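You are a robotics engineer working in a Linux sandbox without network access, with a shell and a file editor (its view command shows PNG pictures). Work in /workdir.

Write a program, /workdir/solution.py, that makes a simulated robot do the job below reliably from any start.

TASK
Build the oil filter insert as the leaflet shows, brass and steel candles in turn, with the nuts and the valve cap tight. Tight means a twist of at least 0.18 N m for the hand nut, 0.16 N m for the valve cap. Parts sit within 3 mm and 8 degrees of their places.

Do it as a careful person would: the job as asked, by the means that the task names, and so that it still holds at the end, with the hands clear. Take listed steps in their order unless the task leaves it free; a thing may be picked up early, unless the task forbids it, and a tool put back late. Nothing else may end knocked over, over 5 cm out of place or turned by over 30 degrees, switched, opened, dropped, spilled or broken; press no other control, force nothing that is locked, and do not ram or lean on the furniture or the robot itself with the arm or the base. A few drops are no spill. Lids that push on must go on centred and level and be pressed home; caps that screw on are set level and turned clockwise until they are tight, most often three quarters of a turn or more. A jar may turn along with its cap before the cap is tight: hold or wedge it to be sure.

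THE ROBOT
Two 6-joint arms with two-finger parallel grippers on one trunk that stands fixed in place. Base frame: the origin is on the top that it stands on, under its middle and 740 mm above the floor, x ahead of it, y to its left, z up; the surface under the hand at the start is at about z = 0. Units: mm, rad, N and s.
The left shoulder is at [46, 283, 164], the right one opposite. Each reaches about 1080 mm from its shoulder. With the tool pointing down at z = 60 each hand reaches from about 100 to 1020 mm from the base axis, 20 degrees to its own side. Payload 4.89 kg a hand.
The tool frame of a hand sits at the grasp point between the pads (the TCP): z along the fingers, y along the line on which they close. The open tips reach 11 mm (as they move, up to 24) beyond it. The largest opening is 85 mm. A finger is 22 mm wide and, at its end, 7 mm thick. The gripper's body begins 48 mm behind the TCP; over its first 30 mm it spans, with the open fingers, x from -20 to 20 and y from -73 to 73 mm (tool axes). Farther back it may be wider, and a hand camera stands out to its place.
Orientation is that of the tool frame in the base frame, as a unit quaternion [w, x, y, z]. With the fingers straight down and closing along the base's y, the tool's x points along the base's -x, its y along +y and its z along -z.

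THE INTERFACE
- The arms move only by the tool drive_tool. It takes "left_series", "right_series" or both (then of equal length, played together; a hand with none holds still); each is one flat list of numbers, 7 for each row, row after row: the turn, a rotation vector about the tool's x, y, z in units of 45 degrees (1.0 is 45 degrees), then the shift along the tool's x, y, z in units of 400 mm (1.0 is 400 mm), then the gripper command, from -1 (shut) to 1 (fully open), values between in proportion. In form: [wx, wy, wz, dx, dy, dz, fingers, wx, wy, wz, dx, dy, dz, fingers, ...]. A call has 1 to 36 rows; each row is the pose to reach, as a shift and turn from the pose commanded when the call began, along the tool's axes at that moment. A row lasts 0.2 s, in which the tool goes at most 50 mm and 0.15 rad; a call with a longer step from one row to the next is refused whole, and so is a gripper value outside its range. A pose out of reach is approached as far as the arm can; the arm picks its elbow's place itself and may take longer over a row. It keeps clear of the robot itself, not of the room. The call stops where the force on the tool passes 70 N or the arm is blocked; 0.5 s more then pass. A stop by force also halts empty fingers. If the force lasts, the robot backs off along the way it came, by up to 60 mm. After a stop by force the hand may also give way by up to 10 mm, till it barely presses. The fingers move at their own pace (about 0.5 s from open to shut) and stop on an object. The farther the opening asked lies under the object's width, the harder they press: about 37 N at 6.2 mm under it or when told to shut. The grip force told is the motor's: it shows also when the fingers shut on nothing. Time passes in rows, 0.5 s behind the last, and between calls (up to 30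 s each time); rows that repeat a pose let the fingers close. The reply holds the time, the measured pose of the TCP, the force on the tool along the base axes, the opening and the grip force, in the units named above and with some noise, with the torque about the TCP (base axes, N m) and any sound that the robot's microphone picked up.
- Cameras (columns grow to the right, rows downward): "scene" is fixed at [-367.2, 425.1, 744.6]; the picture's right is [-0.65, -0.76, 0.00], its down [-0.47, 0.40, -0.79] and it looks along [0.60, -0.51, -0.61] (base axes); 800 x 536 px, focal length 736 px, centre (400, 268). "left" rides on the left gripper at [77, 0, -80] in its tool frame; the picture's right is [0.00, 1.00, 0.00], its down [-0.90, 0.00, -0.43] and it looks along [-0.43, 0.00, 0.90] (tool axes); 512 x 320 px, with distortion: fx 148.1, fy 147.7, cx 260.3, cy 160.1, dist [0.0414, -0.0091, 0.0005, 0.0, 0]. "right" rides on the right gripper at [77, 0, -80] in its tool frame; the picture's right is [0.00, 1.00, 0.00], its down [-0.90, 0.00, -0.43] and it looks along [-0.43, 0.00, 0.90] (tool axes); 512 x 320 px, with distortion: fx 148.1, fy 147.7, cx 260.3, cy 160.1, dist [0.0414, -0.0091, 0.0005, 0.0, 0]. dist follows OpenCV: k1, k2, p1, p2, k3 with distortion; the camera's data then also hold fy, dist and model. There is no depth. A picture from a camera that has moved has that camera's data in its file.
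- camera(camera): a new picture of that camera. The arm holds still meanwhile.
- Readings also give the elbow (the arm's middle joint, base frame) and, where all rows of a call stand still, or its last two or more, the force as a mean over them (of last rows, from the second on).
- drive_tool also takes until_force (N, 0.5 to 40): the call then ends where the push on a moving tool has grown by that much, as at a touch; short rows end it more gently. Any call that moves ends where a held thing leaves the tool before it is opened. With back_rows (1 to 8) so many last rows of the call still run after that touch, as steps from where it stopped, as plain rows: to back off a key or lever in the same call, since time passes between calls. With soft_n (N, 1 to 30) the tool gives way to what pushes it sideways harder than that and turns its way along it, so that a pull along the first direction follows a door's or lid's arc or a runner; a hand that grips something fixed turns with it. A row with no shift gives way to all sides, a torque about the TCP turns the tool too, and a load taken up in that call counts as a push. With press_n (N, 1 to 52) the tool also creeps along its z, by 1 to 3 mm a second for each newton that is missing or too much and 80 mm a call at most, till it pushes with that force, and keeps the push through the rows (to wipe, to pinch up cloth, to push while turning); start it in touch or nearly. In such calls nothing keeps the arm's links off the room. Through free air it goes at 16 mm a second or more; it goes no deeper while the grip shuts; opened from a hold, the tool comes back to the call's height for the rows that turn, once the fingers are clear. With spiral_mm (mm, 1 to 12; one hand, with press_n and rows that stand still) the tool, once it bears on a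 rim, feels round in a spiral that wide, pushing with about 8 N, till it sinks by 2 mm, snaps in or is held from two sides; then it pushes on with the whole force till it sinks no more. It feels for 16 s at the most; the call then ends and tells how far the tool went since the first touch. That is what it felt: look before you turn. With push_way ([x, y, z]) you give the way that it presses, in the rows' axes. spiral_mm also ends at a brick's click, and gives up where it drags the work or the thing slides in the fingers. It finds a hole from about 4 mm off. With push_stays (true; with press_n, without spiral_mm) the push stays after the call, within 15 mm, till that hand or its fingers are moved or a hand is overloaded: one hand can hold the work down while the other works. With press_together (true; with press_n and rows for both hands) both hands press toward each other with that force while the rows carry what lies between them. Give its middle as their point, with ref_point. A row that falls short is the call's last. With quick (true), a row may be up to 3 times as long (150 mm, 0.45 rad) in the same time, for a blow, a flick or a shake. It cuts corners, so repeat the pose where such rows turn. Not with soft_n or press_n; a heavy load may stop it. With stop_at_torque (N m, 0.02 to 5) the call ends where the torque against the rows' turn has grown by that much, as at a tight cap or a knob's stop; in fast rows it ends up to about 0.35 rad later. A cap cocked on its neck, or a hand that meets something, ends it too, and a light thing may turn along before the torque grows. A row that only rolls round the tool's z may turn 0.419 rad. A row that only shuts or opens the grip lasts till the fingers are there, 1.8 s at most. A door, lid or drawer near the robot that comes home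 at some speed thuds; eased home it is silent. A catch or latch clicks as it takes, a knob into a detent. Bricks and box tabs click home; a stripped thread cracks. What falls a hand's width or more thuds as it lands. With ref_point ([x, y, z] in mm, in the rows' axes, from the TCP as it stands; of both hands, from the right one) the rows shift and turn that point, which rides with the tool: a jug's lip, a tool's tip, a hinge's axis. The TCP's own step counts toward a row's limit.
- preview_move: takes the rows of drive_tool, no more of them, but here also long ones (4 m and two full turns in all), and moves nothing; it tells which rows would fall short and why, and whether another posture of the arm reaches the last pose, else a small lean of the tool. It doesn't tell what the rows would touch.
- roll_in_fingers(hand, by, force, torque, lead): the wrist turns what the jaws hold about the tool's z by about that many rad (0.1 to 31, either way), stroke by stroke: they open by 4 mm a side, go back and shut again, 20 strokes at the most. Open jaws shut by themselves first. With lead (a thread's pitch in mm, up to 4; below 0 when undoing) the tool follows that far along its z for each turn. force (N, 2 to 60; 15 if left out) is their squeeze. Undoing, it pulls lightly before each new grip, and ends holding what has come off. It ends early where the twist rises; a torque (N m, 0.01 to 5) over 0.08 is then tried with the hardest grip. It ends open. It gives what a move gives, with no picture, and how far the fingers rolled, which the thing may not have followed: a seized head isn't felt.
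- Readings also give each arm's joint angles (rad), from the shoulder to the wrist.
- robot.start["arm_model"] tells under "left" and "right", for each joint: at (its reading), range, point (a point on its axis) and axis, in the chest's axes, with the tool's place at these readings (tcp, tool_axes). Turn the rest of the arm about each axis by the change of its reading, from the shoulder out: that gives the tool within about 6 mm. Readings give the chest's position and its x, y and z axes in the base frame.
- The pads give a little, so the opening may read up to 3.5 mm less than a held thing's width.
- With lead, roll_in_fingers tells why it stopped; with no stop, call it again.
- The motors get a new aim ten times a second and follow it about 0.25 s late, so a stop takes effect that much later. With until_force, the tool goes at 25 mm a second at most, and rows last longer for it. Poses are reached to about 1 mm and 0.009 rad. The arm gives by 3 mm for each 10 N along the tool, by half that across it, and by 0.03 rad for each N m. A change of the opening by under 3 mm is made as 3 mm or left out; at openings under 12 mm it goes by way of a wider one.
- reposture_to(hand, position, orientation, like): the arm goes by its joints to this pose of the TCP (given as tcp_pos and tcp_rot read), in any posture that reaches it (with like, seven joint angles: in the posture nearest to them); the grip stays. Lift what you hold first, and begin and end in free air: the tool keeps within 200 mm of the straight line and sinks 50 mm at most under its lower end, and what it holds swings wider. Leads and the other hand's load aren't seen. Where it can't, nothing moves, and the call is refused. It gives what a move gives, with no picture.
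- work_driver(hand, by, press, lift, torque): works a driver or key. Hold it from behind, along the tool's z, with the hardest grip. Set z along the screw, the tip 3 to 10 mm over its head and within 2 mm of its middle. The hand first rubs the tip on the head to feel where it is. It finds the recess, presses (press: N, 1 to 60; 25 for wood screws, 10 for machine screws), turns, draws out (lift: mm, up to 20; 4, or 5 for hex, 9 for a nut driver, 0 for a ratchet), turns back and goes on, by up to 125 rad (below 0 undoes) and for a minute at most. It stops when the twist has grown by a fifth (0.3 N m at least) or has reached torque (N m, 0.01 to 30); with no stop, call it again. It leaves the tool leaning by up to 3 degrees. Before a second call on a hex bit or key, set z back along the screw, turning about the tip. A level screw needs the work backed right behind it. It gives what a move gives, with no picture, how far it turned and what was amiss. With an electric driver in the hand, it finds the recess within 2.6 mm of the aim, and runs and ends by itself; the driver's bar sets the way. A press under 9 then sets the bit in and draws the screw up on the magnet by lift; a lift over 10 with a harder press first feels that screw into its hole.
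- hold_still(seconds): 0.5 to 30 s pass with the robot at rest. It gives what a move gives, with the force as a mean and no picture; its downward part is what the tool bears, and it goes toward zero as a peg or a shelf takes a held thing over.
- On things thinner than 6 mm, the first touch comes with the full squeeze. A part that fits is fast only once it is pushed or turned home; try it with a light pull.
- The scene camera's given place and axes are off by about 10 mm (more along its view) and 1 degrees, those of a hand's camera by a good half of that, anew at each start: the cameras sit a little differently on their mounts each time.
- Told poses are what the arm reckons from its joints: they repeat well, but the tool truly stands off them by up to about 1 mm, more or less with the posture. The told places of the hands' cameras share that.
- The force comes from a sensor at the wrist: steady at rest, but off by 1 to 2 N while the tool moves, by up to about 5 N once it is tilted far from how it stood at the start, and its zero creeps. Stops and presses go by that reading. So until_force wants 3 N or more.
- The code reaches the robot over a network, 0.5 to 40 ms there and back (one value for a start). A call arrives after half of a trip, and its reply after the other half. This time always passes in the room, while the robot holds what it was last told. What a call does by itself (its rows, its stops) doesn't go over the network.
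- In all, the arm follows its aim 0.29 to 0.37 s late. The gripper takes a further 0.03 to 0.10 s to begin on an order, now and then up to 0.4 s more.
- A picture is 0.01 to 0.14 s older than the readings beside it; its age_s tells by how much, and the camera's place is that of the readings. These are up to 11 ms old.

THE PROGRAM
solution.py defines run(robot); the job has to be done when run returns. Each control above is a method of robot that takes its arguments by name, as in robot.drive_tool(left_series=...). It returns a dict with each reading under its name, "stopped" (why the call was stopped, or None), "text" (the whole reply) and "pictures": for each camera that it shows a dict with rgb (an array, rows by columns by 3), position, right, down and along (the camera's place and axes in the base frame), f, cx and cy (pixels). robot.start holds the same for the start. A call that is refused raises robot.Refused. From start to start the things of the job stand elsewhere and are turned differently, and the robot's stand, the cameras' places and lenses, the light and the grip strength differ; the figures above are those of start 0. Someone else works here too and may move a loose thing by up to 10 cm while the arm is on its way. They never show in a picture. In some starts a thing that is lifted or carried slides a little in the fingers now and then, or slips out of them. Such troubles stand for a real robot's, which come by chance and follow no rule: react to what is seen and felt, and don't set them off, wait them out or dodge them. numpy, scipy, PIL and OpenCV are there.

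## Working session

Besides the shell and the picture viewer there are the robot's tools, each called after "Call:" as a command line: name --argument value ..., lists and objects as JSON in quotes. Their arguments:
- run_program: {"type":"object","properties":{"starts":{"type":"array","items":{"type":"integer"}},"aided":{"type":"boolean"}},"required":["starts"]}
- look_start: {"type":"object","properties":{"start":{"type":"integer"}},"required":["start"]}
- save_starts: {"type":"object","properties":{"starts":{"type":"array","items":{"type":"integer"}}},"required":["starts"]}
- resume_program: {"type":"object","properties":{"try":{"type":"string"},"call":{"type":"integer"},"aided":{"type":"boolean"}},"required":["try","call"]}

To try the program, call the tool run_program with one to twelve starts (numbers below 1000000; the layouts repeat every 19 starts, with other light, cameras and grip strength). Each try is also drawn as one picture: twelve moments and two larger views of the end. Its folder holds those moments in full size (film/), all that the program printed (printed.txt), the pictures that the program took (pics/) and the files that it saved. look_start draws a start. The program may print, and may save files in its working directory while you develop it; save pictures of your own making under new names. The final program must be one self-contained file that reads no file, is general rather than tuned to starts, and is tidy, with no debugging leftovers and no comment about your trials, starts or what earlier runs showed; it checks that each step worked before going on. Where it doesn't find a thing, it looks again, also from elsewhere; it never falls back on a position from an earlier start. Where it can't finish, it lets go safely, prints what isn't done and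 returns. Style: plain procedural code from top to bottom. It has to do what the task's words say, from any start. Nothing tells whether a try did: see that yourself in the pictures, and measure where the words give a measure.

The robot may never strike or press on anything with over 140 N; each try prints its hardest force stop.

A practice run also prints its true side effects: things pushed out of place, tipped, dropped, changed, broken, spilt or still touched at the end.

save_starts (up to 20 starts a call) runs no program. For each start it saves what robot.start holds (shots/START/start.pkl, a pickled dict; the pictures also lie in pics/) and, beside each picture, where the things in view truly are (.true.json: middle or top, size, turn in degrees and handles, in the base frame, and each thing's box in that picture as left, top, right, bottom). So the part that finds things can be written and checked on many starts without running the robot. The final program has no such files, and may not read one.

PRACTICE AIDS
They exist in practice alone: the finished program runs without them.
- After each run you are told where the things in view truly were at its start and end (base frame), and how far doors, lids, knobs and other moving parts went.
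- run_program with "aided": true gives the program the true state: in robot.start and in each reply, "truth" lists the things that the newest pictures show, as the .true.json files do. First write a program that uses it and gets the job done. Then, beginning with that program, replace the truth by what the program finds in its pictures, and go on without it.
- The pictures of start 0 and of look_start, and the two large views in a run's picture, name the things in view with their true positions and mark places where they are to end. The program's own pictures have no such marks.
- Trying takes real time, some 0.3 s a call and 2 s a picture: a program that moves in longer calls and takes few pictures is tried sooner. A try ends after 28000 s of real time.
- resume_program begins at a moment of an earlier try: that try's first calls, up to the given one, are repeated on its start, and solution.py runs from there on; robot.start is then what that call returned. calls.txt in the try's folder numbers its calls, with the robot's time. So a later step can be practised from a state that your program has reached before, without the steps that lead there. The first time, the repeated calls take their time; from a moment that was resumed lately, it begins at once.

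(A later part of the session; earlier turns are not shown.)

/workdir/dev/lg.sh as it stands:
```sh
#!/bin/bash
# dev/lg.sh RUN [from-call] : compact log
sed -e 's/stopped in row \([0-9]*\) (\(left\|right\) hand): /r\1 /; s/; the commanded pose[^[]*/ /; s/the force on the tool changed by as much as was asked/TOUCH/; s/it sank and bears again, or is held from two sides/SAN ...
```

Call:
run_program --starts '[0,2,5,7,9,11,12,14,16,17]' --aided true

```text
start 0: the program ran to its end; ended at 1698 s after 1095 calls; force stops 0; side effects: none; picture: runs/029_start0/film.png
truly, at the start (base frame, mm): filter base middle [309.0, -119.0, 63.0], turned -96.0 degrees; magnet core middle [448.0, -292.0, 35.0], turned 142.0 degrees; brass filter candle middle [232.0, 3.0, 50.0], turned -91.0 degrees; steel filter candle middle [307.0, -290.0, 50.0], turned -99.0 degrees; brass filter candle middle [312.0, 20.0, 50.0], turned -65.0 degrees; steel filter candle middle [244.0, -238.0, 50.0], turned -105.0 degrees; brass filter candle middle [401.0, -8.0, 50.0], turned -94.0 degrees; steel filter candle middle [378.0, -308.0, 50.0], turned -68.0 degrees; spacer tube middle [508.0, -26.0, 39.0], turned -118.0 degrees; thick washer middle [455.0, -104.0, 16.0], turned -93.0 degrees; spacer tube middle [300.0, 65.0, 39.0], turned -61.0 degrees; thick washer middle [452.0, -159.0, 16.0], turned -93.0 degrees; spacer tube middle [325.0, 232.0, 39.0], turned -96.0 degrees; thick washer middle [449.0, -213.0, 16.0], turned -93.0 degrees; filter top plate middle [256.0, -448.0, 17.0], turned 154.0 degrees; valve poppet middle [186.0, 13.0, 8.0], turned -67.0 degrees
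truly, at the end (base frame, mm): filter base middle [310.0, -119.0, 63.0], turned -96.0 degrees; magnet core middle [310.0, -120.0, 45.0], turned -166.0 degrees; brass filter candle middle [356.0, -88.0, 59.0], turned 177.0 degrees; steel filter candle middle [325.0, -66.0, 59.0], turned -59.0 degrees; brass filter candle middle [314.0, -176.0, 59.0], turned -49.0 degrees; steel filter candle middle [255.0, -133.0, 59.0], turned -79.0 degrees; brass filter candle middle [259.0, -95.0, 59.0], turned -128.0 degrees; steel filter candle middle [349.0, -159.0, 59.0], turned -2.0 degrees; spacer tube middle [277.0, -165.0, 61.0], turned -122.0 degrees; thick washer middle [365.0, -125.0, 108.0], turned -114.0 degrees; thick washer middle [277.0, -165.0, 108.0], turned -106.0 degrees; spacer tube middle [287.0, -69.0, 61.0], turned -75.0 degrees; thick washer middle [287.0, -69.0, 108.0], turned 133.0 degrees; filter top plate middle [310.0, -120.0, 117.0], turned 144.0 degrees; hand nut middle [277.0, -165.0, 117.0], turned 59.0 degrees; hand nut middle [365.0, -125.0, 117.0], turned 69.0 degrees
The filter insert is built; its nuts and cap are tight.

start 2: the program ran to its end; ended at 1552 s after 1084 calls; force stops 0; side effects: none; picture: runs/029_start2/film.png
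truly, at the start (base frame, mm): filter base middle [300.0, 75.0, 63.0], turned 3.0 degrees; magnet core middle [262.0, -112.0, 35.0], turned -62.0 degrees; brass filter candle middle [168.0, 73.0, 50.0], turned -104.0 degrees; steel filter candle middle [191.0, 28.0, 50.0], turned -96.0 degrees; brass filter candle middle [302.0, 234.0, 50.0], turned -123.0 degrees; steel filter candle middle [302.0, -61.0, 50.0], turned -56.0 degrees; brass filter candle middle [399.0, 216.0, 50.0], turned -66.0 degrees; steel filter candle middle [405.0, -89.0, 50.0], turned -112.0 degrees; spacer tube middle [330.0, 339.0, 39.0], turned -114.0 degrees; thick washer middle [454.0, 109.0, 16.0], turned -97.0 degrees; spacer tube middle [389.0, 368.0, 39.0], turned -59.0 degrees; thick washer middle [447.0, 54.0, 16.0], turned -97.0 degrees; spacer tube middle [378.0, 262.0, 39.0], turned -95.0 degrees; thick washer middle [440.0, 0.0, 16.0], turned -97.0 degrees; filter top plate middle [191.0, -253.0, 17.0], turned -134.0 degrees; valve poppet middle [83.0, 108.0, 8.0], turned -20.0 degrees
truly, at the end (base frame, mm): filter base middle [300.0, 75.0, 63.0], turned 3.0 degrees; brass filter candle middle [355.0, 88.0, 59.0], turned -174.0 degrees; steel filter candle middle [333.0, 120.0, 59.0], turned -40.0 degrees; brass filter candle middle [262.0, 115.0, 59.0], turned -127.0 degrees; steel filter candle middle [321.0, 23.0, 59.0], turned -157.0 degrees; brass filter candle middle [283.0, 21.0, 59.0], turned 102.0 degrees; steel filter candle middle [244.0, 82.0, 59.0], turned -150.0 degrees; thick washer middle [253.0, 44.0, 108.0], turned 19.0 degrees; spacer tube middle [296.0, 131.0, 61.0], turned -61.0 degrees; filter top plate middle [300.0, 75.0, 117.0], turned -117.0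 degrees; valve poppet middle [-47.0, 216.0, 8.0], turned -132.0 degrees; valve spring middle [246.0, 309.0, 10.0], turned 120.0 degrees; hand nut middle [297.0, 131.0, 117.0], turned -115.0 degrees; hand nut middle [253.0, 44.0, 117.0], turned -65.0 degrees; hand nut middle [350.0, 49.0, 117.0], turned 150.0 degrees; valve cap middle [555.0, 460.0, 12.0], turned 125.0 degrees
Not done: a poppet could not be fitted. Not in place: poppet, spring, cap.

start 5: the program ran to its end; ended at 753 s after 578 calls; force stops 0; side effects: none; picture: runs/029_start5/film.png
truly, at the start (base frame, mm): filter base middle [309.0, -67.0, 63.0], turned -81.0 degrees; magnet core middle [115.0, -231.0, 35.0], turned -56.0 degrees; steel filter candle middle [290.0, -255.0, 50.0], turned -106.0 degrees; brass filter candle middle [342.0, 67.0, 50.0], turned -68.0 degrees; steel filter candle middle [263.0, -190.0, 50.0], turned -121.0 degrees; brass filter candle middle [406.0, 55.0, 50.0], turned -82.0 degrees; steel filter candle middle [376.0, -224.0, 50.0], turned -93.0 degrees; spacer tube middle [293.0, 102.0, 39.0], turned -104.0 degrees; thick washer middle [467.0, -17.0, 16.0], turned -91.0 degrees; spacer tube middle [455.0, 157.0, 39.0], turned -64.0 degrees; thick washer middle [466.0, -72.0, 16.0], turned -91.0 degrees; spacer tube middle [491.0, 159.0, 39.0], turned -93.0 degrees; thick washer middle [465.0, -127.0, 16.0], turned -91.0 degrees; filter top plate middle [363.0, -391.0, 17.0], turned -43.0 degrees; valve spring middle [450.0, 94.0, 10.0], turned -118.0 degrees; hand nut middle [239.0, 383.0, 7.0], turned -113.0 degrees
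truly, at the end (base frame, mm): filter base middle [309.0, -67.0, 63.0], turned -81.0 degrees; magnet core middle [309.0, -67.0, 45.0], turned -102.0 degrees; brass filter candle middle [76.0, 50.0, 11.0], turned -123.0 degrees; steel filter candle middle [290.0, -255.0, 50.0], turned -106.0 degrees; brass filter candle middle [255.0, -57.0, 60.0], turned 19.0 degrees; steel filter candle middle [263.0, -190.0, 50.0], turned -121.0 degrees; brass filter candle middle [346.0, -25.0, 60.0], turned 165.0 degrees; steel filter candle middle [376.0, -224.0, 50.0], turned -93.0 degrees; spacer tube middle [293.0, 102.0, 39.0], turned -104.0 degrees; thick washer middle [468.0, -18.0, 16.0], turned -83.0 degrees; spacer tube middle [455.0, 157.0, 39.0], turned -64.0 degrees; thick washer middle [466.0, -74.0, 10.0], turned -89.0 degrees; spacer tube middle [491.0, 159.0, 39.0], turned -93.0 degrees; thick washer middle [466.0, -128.0, 2.0], turned -91.0 degrees; filter top plate middle [363.0, -391.0, 17.0], turned -43.0 degrees; valve poppet middle [150.0, -38.0, 8.0], turned -153.0 degrees
Not done: a brass candle could not be fitted. Not in place: brass candle, steel candle, steel candle, steel candle, spacer, spacer, spacer, plate, washer, washer, washer, nut, nut, nut, poppet, spring, cap.

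start 7: the program ran to its end; ended at 2595 s after 1929 calls; force stops 0; side effects: none; picture: runs/029_start7/film.png
truly, at the start (base frame, mm): filter base middle [333.0, -28.0, 63.0], turned -95.0 degrees; magnet core middle [210.0, -47.0, 35.0], turned 121.0 degrees; brass filter candle middle [200.0, 76.0, 50.0], turned -69.0 degrees; steel filter candle middle [190.0, -104.0, 50.0], turned -84.0 degrees; brass filter candle middle [272.0, 84.0, 50.0], turned -71.0 degrees; steel filter candle middle [271.0, -141.0, 50.0], turned -59.0 degrees; brass filter candle middle [354.0, 126.0, 50.0], turned -94.0 degrees; steel filter candle middle [432.0, -154.0, 50.0], turned -105.0 degrees; spacer tube middle [509.0, 167.0, 39.0], turned -60.0 degrees; thick washer middle [478.0, 44.0, 16.0], turned -91.0 degrees; spacer tube middle [420.0, 164.0, 39.0], turned -75.0 degrees; thick washer middle [478.0, -10.0, 16.0], turned -91.0 degrees; spacer tube middle [344.0, 166.0, 39.0], turned -74.0 degrees; thick washer middle [477.0, -65.0, 16.0], turned -91.0 degrees; filter top plate middle [207.0, -296.0, 17.0], turned -75.0 degrees; valve poppet middle [326.0, 391.0, 8.0], turned -108.0 degrees
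truly, at the end (base frame, mm): filter base middle [332.0, -27.0, 63.0], turned -97.0 degrees; brass filter candle middle [282.0, -2.0, 59.0], turned 100.0 degrees; steel filter candle middle [278.0, -40.0, 59.0], turned -33.0 degrees; brass filter candle middle [379.0, 3.0, 59.0], turned -37.0 degrees; steel filter candle middle [370.0, -68.0, 59.0], turned -128.0 degrees; brass filter candle middle [335.0, -84.0, 59.0], turned 142.0 degrees; steel filter candle middle [349.0, 26.0, 59.0], turned -153.0 degrees; spacer tube middle [311.0, 24.0, 61.0], turned -60.0 degrees; thick washer middle [299.0, -72.0, 108.0], turned -141.0 degrees; filter top plate middle [332.0, -28.0, 117.0], turned -98.0 degrees; hand nut middle [388.0, -34.0, 117.0], turned -48.0 degrees; hand nut middle [310.0, 24.0, 117.0], turned -124.0 degrees; hand nut middle [299.0, -72.0, 117.0], turned 180.0 degrees; valve cap middle [332.0, -28.0, 135.0], turned -165.0 degrees
The filter insert is built; its nuts and cap are tight.

start 9: the program ran to its end; ended at 1550 s after 955 calls; force stops 0; side effects: none; picture: runs/029_start9/film.png
truly, at the start (base frame, mm): filter base middle [330.0, -14.0, 63.0], turned -97.0 degrees; magnet core middle [322.0, -291.0, 35.0], turned -40.0 degrees; brass filter candle middle [188.0, 108.0, 50.0], turned -73.0 degrees; steel filter candle middle [310.0, -203.0, 50.0], turned -77.0 degrees; brass filter candle middle [280.0, 117.0, 50.0], turned -92.0 degrees; steel filter candle middle [226.0, -152.0, 50.0], turned -60.0 degrees; brass filter candle middle [295.0, 165.0, 50.0], turned -68.0 degrees; steel filter candle middle [421.0, -184.0, 50.0], turned -81.0 degrees; spacer tube middle [393.0, 95.0, 39.0], turned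 -98.0 degrees; thick washer middle [465.0, 30.0, 16.0], turned -90.0 degrees; spacer tube middle [489.0, 131.0, 39.0], turned -77.0 degrees; thick washer middle [465.0, -25.0, 16.0], turned -90.0 degrees; spacer tube middle [449.0, 300.0, 39.0], turned -89.0 degrees; thick washer middle [465.0, -80.0, 16.0], turned -90.0 degrees; filter top plate middle [187.0, -273.0, 17.0], turned -86.0 degrees; valve poppet middle [238.0, 222.0, 8.0], turned 123.0 degrees
truly, at the end (base frame, mm): filter base middle [330.0, -14.0, 63.0], turned -98.0 degrees; brass filter candle middle [281.0, 12.0, 59.0], turned 2.0 degrees; steel filter candle middle [368.0, -56.0, 59.0], turned -31.0 degrees; brass filter candle middle [332.0, -70.0, 59.0], turned -43.0 degrees; steel filter candle middle [275.0, -26.0, 59.0], turned -10.0 degrees; brass filter candle middle [378.0, 15.0, 59.0], turned 126.0 degrees; steel filter candle middle [347.0, 38.0, 59.0], turned -144.0 degrees; spacer tube middle [297.0, -58.0, 61.0], turned -72.0 degrees; filter top plate middle [330.0, -15.0, 117.0], turned -98.0 degrees; hand nut middle [296.0, -59.0, 117.0], turned 71.0 degrees; hand nut middle [386.0, -22.0, 117.0], turned 137.0 degrees; hand nut middle [309.0, 38.0, 117.0], turned -154.0 degrees; valve cap middle [330.0, -15.0, 135.0], turned 114.0 degrees
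The filter insert is built; its nuts and cap are tight.

start 11: the program ran to its end; ended at 614 s after 433 calls; force stops 0; side effects: none; picture: runs/029_start11/film.png
truly, at the start (base frame, mm): filter base middle [284.0, -74.0, 63.0], turned -96.0 degrees; magnet core middle [474.0, -228.0, 35.0], turned 81.0 degrees; brass filter candle middle [258.0, 48.0, 50.0], turned -102.0 degrees; steel filter candle middle [264.0, -213.0, 50.0], turned -55.0 degrees; brass filter candle middle [330.0, 40.0, 50.0], turned -93.0 degrees; steel filter candle middle [345.0, -209.0, 50.0], turned -67.0 degrees; brass filter candle middle [400.0, 67.0, 50.0], turned -79.0 degrees; steel filter candle middle [400.0, -140.0, 50.0], turned -107.0 degrees; spacer tube middle [358.0, 171.0, 39.0], turned -77.0 degrees; thick washer middle [461.0, 7.0, 16.0], turned -88.0 degrees; spacer tube middle [498.0, 180.0, 39.0], turned -106.0 degrees; thick washer middle [463.0, -48.0, 16.0], turned -88.0 degrees; spacer tube middle [424.0, 125.0, 39.0], turned -100.0 degrees; thick washer middle [466.0, -103.0, 16.0], turned -88.0 degrees; filter top plate middle [320.0, -353.0, 17.0], turned -161.0 degrees; valve poppet middle [511.0, 124.0, 8.0], turned 115.0 degrees
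truly, at the end (base frame, mm): filter base middle [284.0, -74.0, 63.0], turned -96.0 degrees; magnet core middle [284.0, -74.0, 45.0], turned -129.0 degrees; brass filter candle middle [190.0, -45.0, 11.0], turned -37.0 degrees; steel filter candle middle [264.0, -213.0, 50.0], turned -55.0 degrees; brass filter candle middle [288.0, -130.0, 60.0], turned 12.0 degrees; steel filter candle middle [345.0, -209.0, 50.0], turned -67.0 degrees; brass filter candle middle [234.0, -49.0, 60.0], turned -105.0 degrees; steel filter candle middle [400.0, -140.0, 50.0], turned -107.0 degrees; spacer tube middle [358.0, 171.0, 39.0], turned -77.0 degrees; thick washer middle [461.0, 7.0, 16.0], turned -88.0 degrees; spacer tube middle [498.0, 180.0, 39.0], turned -106.0 degrees; thick washer middle [463.0, -48.0, 16.0], turned -88.0 degrees; spacer tube middle [424.0, 125.0, 39.0], turned -100.0 degrees; thick washer middle [466.0, -103.0, 16.0], turned -88.0 degrees; filter top plate middle [320.0, -353.0, 17.0], turned -161.0 degrees; valve poppet middle [511.0, 124.0, 8.0], turned 115.0 degrees
Not done: a brass candle could not be fitted. Not in place: brass candle, steel candle, steel candle, steel candle, spacer, spacer, spacer, plate, washer, washer, washer, nut, nut, nut, poppet, spring, cap.

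start 12: the program ran to its end; ended at 1513 s after 945 calls; force stops 0; side effects: none; picture: runs/029_start12/film.png
truly, at the start (base frame, mm): filter base middle [326.0, -136.0, 63.0], turned -80.0 degrees; magnet core middle [434.0, -371.0, 35.0], turned -179.0 degrees; brass filter candle middle [144.0, -33.0, 50.0], turned -90.0 degrees; steel filter candle middle [240.0, -275.0, 50.0], turned -92.0 degrees; brass filter candle middle [310.0, 7.0, 50.0], turned -110.0 degrees; steel filter candle middle [345.0, -295.0, 50.0], turned -94.0 degrees; brass filter candle middle [396.0, -7.0, 50.0], turned -97.0 degrees; steel filter candle middle [305.0, -253.0, 50.0], turned -91.0 degrees; spacer tube middle [410.0, 66.0, 39.0], turned -88.0 degrees; thick washer middle [466.0, -104.0, 16.0], turned -87.0 degrees; spacer tube middle [341.0, 66.0, 39.0], turned -66.0 degrees; thick washer middle [469.0, -159.0, 16.0], turned -87.0 degrees; spacer tube middle [402.0, 198.0, 39.0], turned -70.0 degrees; thick washer middle [472.0, -214.0, 16.0], turned -87.0 degrees; filter top plate middle [242.0, -441.0, 17.0], turned 65.0 degrees; valve poppet middle [505.0, 15.0, 8.0], turned -140.0 degrees
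truly, at the end (base frame, mm): filter base middle [326.0, -136.0, 63.0], turned -80.0 degrees; brass filter candle middle [362.0, -93.0, 59.0], turned -59.0 degrees; steel filter candle middle [375.0, -164.0, 59.0], turned -168.0 degrees; brass filter candle middle [270.0, -127.0, 59.0], turned 105.0 degrees; steel filter candle middle [326.0, -80.0, 59.0], turned -89.0 degrees; brass filter candle middle [345.0, -189.0, 59.0], turned 145.0 degrees; steel filter candle middle [277.0, -164.0, 59.0], turned -52.0 degrees; spacer tube middle [291.0, -94.0, 61.0], turned -121.0 degrees; thick washer middle [307.0, -188.0, 108.0], turned -68.0 degrees; filter top plate middle [326.0, -136.0, 117.0], turned 160.0 degrees; hand nut middle [381.0, -127.0, 117.0], turned -111.0 degrees; hand nut middle [307.0, -189.0, 117.0], turned -147.0 degrees; hand nut middle [290.0, -93.0, 117.0], turned -148.0 degrees; valve cap middle [326.0, -136.0, 135.0], turned 104.0 degrees
The filter insert is built; its nuts and cap are tight.

start 14: the program ran to its end; ended at 1864 s after 1183 calls; force stops 0; side effects: none; picture: runs/029_start14/film.png
truly, at the start (base frame, mm): filter base middle [223.0, -145.0, 63.0], turned -92.0 degrees; magnet core middle [166.0, -251.0, 35.0], turned 1.0 degrees; brass filter candle middle [230.0, -23.0, 50.0], turned -68.0 degrees; steel filter candle middle [330.0, -187.0, 50.0], turned -106.0 degrees; brass filter candle middle [377.0, -87.0, 50.0], turned -107.0 degrees; steel filter candle middle [300.0, -257.0, 50.0], turned -83.0 degrees; brass filter candle middle [319.0, 49.0, 50.0], turned -83.0 degrees; steel filter candle middle [401.0, -236.0, 50.0], turned -91.0 degrees; spacer tube middle [489.0,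 -11.0, 39.0], turned -92.0 degrees; thick washer middle [474.0, -132.0, 16.0], turned -89.0 degrees; spacer tube middle [370.0, 124.0, 39.0], turned -90.0 degrees; thick washer middle [475.0, -187.0, 16.0], turned -89.0 degrees; spacer tube middle [426.0, 121.0, 39.0], turned -114.0 degrees; thick washer middle [475.0, -242.0, 16.0], turned -89.0 degrees; filter top plate middle [241.0, -479.0, 17.0], turned 153.0 degrees; valve spring middle [500.0, 24.0, 10.0], turned -12.0 degrees
truly, at the end (base frame, mm): filter base middle [222.0, -146.0, 63.0], turned -93.0 degrees; magnet core middle [223.0, -146.0, 45.0], turned -93.0 degrees; brass filter candle middle [267.0, -112.0, 59.0], turned -22.0 degrees; steel filter candle middle [169.0, -162.0, 59.0], turned -90.0 degrees; brass filter candle middle [229.0, -202.0, 59.0], turned 84.0 degrees; steel filter candle middle [263.0, -184.0, 59.0], turned -27.0 degrees; brass filter candle middle [170.0, -124.0, 59.0], turned -35.0 degrees; steel filter candle middle [235.0, -92.0, 59.0], turned -129.0 degrees; spacer tube middle [197.0, -95.0, 61.0], turned -69.0 degrees; thick washer middle [197.0, -96.0, 108.0], turned -77.0 degrees; spacer tube middle [192.0, -193.0, 61.0], turned -110.0 degrees; thick washer middle [191.0, -193.0, 108.0], turned 44.0 degrees; thick washer middle [277.0, -148.0, 108.0], turned 52.0 degrees; filter top plate middle [223.0, -146.0, 117.0], turned 147.0 degrees; hand nut middle [196.0, -96.0, 117.0], turned 44.0 degrees; hand nut middle [278.0, -148.0, 117.0], turned 127.0 degrees
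The filter insert is built; its nuts and cap are tight.

start 16: the program ran to its end; ended at 1564 s after 1161 calls; force stops 0; side effects: none; picture: runs/029_start16/film.png
truly, at the start (base frame, mm): filter base middle [277.0, -76.0, 63.0], turned 6.0 degrees; magnet core middle [479.0, -235.0, 35.0], turned -31.0 degrees; brass filter candle middle [186.0, 59.0, 50.0], turned -89.0 degrees; steel filter candle middle [165.0, -189.0, 50.0], turned -88.0 degrees; brass filter candle middle [283.0, 82.0, 50.0], turned -66.0 degrees; steel filter candle middle [262.0, -202.0, 50.0], turned -95.0 degrees; brass filter candle middle [401.0, 65.0, 50.0], turned -109.0 degrees; steel filter candle middle [375.0, -221.0, 50.0], turned -94.0 degrees; spacer tube middle [457.0, 115.0, 39.0], turned -72.0 degrees; thick washer middle [467.0, -24.0, 16.0], turned -94.0 degrees; spacer tube middle [507.0, 160.0, 39.0], turned -107.0 degrees; thick washer middle [464.0, -79.0, 16.0], turned -94.0 degrees; spacer tube middle [458.0, 261.0, 39.0], turned -57.0 degrees; thick washer middle [460.0, -134.0, 16.0], turned -94.0 degrees; filter top plate middle [298.0, -361.0, 17.0], turned 115.0 degrees; valve poppet middle [408.0, 114.0, 8.0], turned 120.0 degrees
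truly, at the end (base frame, mm): filter base middle [277.0, -76.0, 63.0], turned 6.0 degrees; brass filter candle middle [330.0, -61.0, 60.0], turned 9.0 degrees; steel filter candle middle [307.0, -29.0, 60.0], turned -178.0 degrees; brass filter candle middle [264.0, -131.0, 60.0], turned 45.0 degrees; steel filter candle middle [302.0, -126.0, 60.0], turned -139.0 degrees; brass filter candle middle [237.0, -37.0, 60.0], turned -104.0 degrees; steel filter candle middle [221.0, -73.0, 60.0], turned -62.0 degrees; spacer tube middle [271.0, -20.0, 61.0], turned -98.0 degrees; thick washer middle [292.0, -14.0, 108.0], turned -74.0 degrees; thick washer middle [232.0, -109.0, 108.0], turned 13.0 degrees; thick washer middle [270.0, -20.0, 108.0], turned 110.0 degrees; filter top plate middle [277.0, -75.0, 117.0], turned 126.0 degrees; valve poppet middle [408.0, 114.0, 8.0], turned 120.0 degrees; valve spring middle [210.0, 147.0, 10.0], turned 122.0 degrees; hand nut middle [396.0, -114.0, 7.0], turned 21.0 degrees; hand nut middle [136.0, -142.0, 7.0], turned 169.0 degrees
Not done: a washer could not be fitted. Not in place: washer, nut, nut, nut, poppet, spring, cap.

start 17: the program ran to its end; ended at 1751 s after 1240 calls; force stops 0; side effects: none; picture: runs/029_start17/film.png
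truly, at the start (base frame, mm): filter base middle [313.0, -125.0, 63.0], turned -91.0 degrees; magnet core middle [432.0, -303.0, 35.0], turned 34.0 degrees; brass filter candle middle [153.0, -78.0, 50.0], turned -70.0 degrees; steel filter candle middle [186.0, -260.0, 50.0], turned -116.0 degrees; brass filter candle middle [298.0, 5.0, 50.0], turned -59.0 degrees; steel filter candle middle [264.0, -272.0, 50.0], turned -71.0 degrees; brass filter candle middle [404.0, -9.0, 50.0], turned -90.0 degrees; steel filter candle middle [317.0, -278.0, 50.0], turned -63.0 degrees; spacer tube middle [381.0, 111.0, 39.0], turned -107.0 degrees; thick washer middle [443.0, -84.0, 16.0], turned -88.0 degrees; spacer tube middle [433.0, 144.0, 39.0], turned -112.0 degrees; thick washer middle [445.0, -139.0, 16.0], turned -88.0 degrees; spacer tube middle [490.0, 160.0, 39.0], turned -114.0 degrees; thick washer middle [447.0, -194.0, 16.0], turned -88.0 degrees; filter top plate middle [350.0, -484.0, 17.0], turned 173.0 degrees; valve poppet middle [251.0, 82.0, 8.0], turned -41.0 degrees
truly, at the end (base frame, mm): filter base middle [313.0, -125.0, 63.0], turned -91.0 degrees; magnet core middle [313.0, -124.0, 45.0], turned 25.0 degrees; brass filter candle middle [322.0, -180.0, 59.0], turned 148.0 degrees; steel filter candle middle [355.0, -161.0, 60.0], turned -79.0 degrees; brass filter candle middle [357.0, -90.0, 60.0], turned -8.0 degrees; steel filter candle middle [325.0, -70.0, 59.0], turned -107.0 degrees; brass filter candle middle [261.0, -104.0, 59.0], turned -30.0 degrees; steel filter candle middle [260.0, -142.0, 59.0], turned -105.0 degrees; thick washer middle [369.0, -126.0, 108.0], turned -148.0 degrees; spacer tube middle [286.0, -76.0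, 61.0], turned -100.0 degrees; filter top plate middle [313.0, -125.0, 117.0], turned 149.0 degrees; valve poppet middle [251.0, 82.0, 8.0], turned -41.0 degrees; valve spring middle [482.0, 246.0, 10.0], turned -102.0 degrees; hand nut middle [286.0, -75.0, 117.0], turned 43.0 degrees; hand nut middle [246.0, -1.0, 13.0], turned -171.0 degrees; hand nut middle [284.0, -172.0, 117.0], turned 146.0 degrees
Not done: a nut could not be fitted. Not in place: nut, poppet, spring, cap.
```

```bash
cd /workdir; for s in 0 2 5 7 9 11 12 14 16 17; do echo "=== $s"; W=400 dev/lg.sh 029_start$s | grep -E "INJECT|checkpoint|left the tool|CRASH" | awk '/INJECT/{n=substr($1,2)+0; k=$3; if($4=="candle") k=$3"C"; printf "%s@%d",k,n; open=1} /left the tool/{printf "(slip)"} /CRASH/{printf "CRASH"} /checkpoint/{if(open){printf "+%d  ", substr($1,2)-n; open=0}} END{print ""}'; done
```

```text
=== 0
brassC@127+33  steelC@388+106  spacer@506+32  plate@601+78  washer@709+32  washer@767+32  cap@1030+65  
=== 2
steelC@164+33  spacer@279+32  nut@555+115  poppet@682+402  
=== 5
magnet@104+64  brassC@218+360  
=== 7
brassC@107+34  brassC@202+67  spacer@339+33  spacer@416+46  plate@474+33  washer@537+32  washer@596+33  poppet@1681+97  cap@1809+120  
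=== 9
steelC@165+33  (slip)plate@390+33  washer@467+32  nut@529+75  poppet@763+132  
=== 11
magnet@89+64  brassC@203+230  
=== 12
brassC@108+33  plate@369+35  washer@448+32  
=== 14
magnet@107+64  steelC@260+33  steelC@337+62  spacer@447+32  washer@616+33  nut@816+175  poppet@1029+97  
=== 16
magnet@89+63  brassC@202+63  steelC@296+33  steelC@342+107  plate@629+35  (slip)
=== 17
magnet@89+62  brassC@182+34  brassC@257+62  steelC@352+33  spacer@482+47  washer@560+32  nut@718+91  
```

```bash
cd /workdir; ls; wc -l src/*.py; cat build.sh; ls dev runs
```

```text
build.sh
dev
pics
runs
shots
solution.py
src
start0
  111 src/10_head.py
  220 src/20_camera.py
   60 src/30_base.py
  197 src/40_parts.py
  303 src/50_motion.py
  190 src/60_survey.py
  195 src/70_pick.py
  308 src/80_place.py
   44 src/90_run.py
 1628 total
#!/bin/bash
# ./build.sh [dev tail files...]  -> solution.py
cd /workdir; cat src/[0-9]*.py "$@" > solution.py
dev:
cal.pkl
common0.py
dl.sh
drops.py
fit.py
geo.py
helpers.py
inject.py
lg.sh
looks.py
m1.py
off.py
parts.pkl
rv.py
sc0.png
sc1.png
sc2.png
sc3.png
sc4.png
shots11.py
sum.sh
survey_collect.py
t1.py
t2.py
t_all.py
t_cal.py
t_det.py
t_det2.py
t_edges.py
t_held.py
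t_lie.py
t_room.py
t_sur.py
tail.py
truth.py
v1.png
v2.png
x.py
x1.npy

runs:
021_start20
025_start20
025_start23
025_start27
025_start29
025_start32
025_start33
025_start34
025_start35
025_start36
025_start37
026_start32
027_start38
027_start40
027_start41
027_start43
027_start44
027_start45
027_start47
027_start48
027_start51
027_start56
028_start0
028_start1
028_start3
028_start4
028_start6
028_start8
029_start0
029_start11
029_start12
029_start14
029_start16
029_start17
029_start2
029_start5
029_start7
029_start9
```

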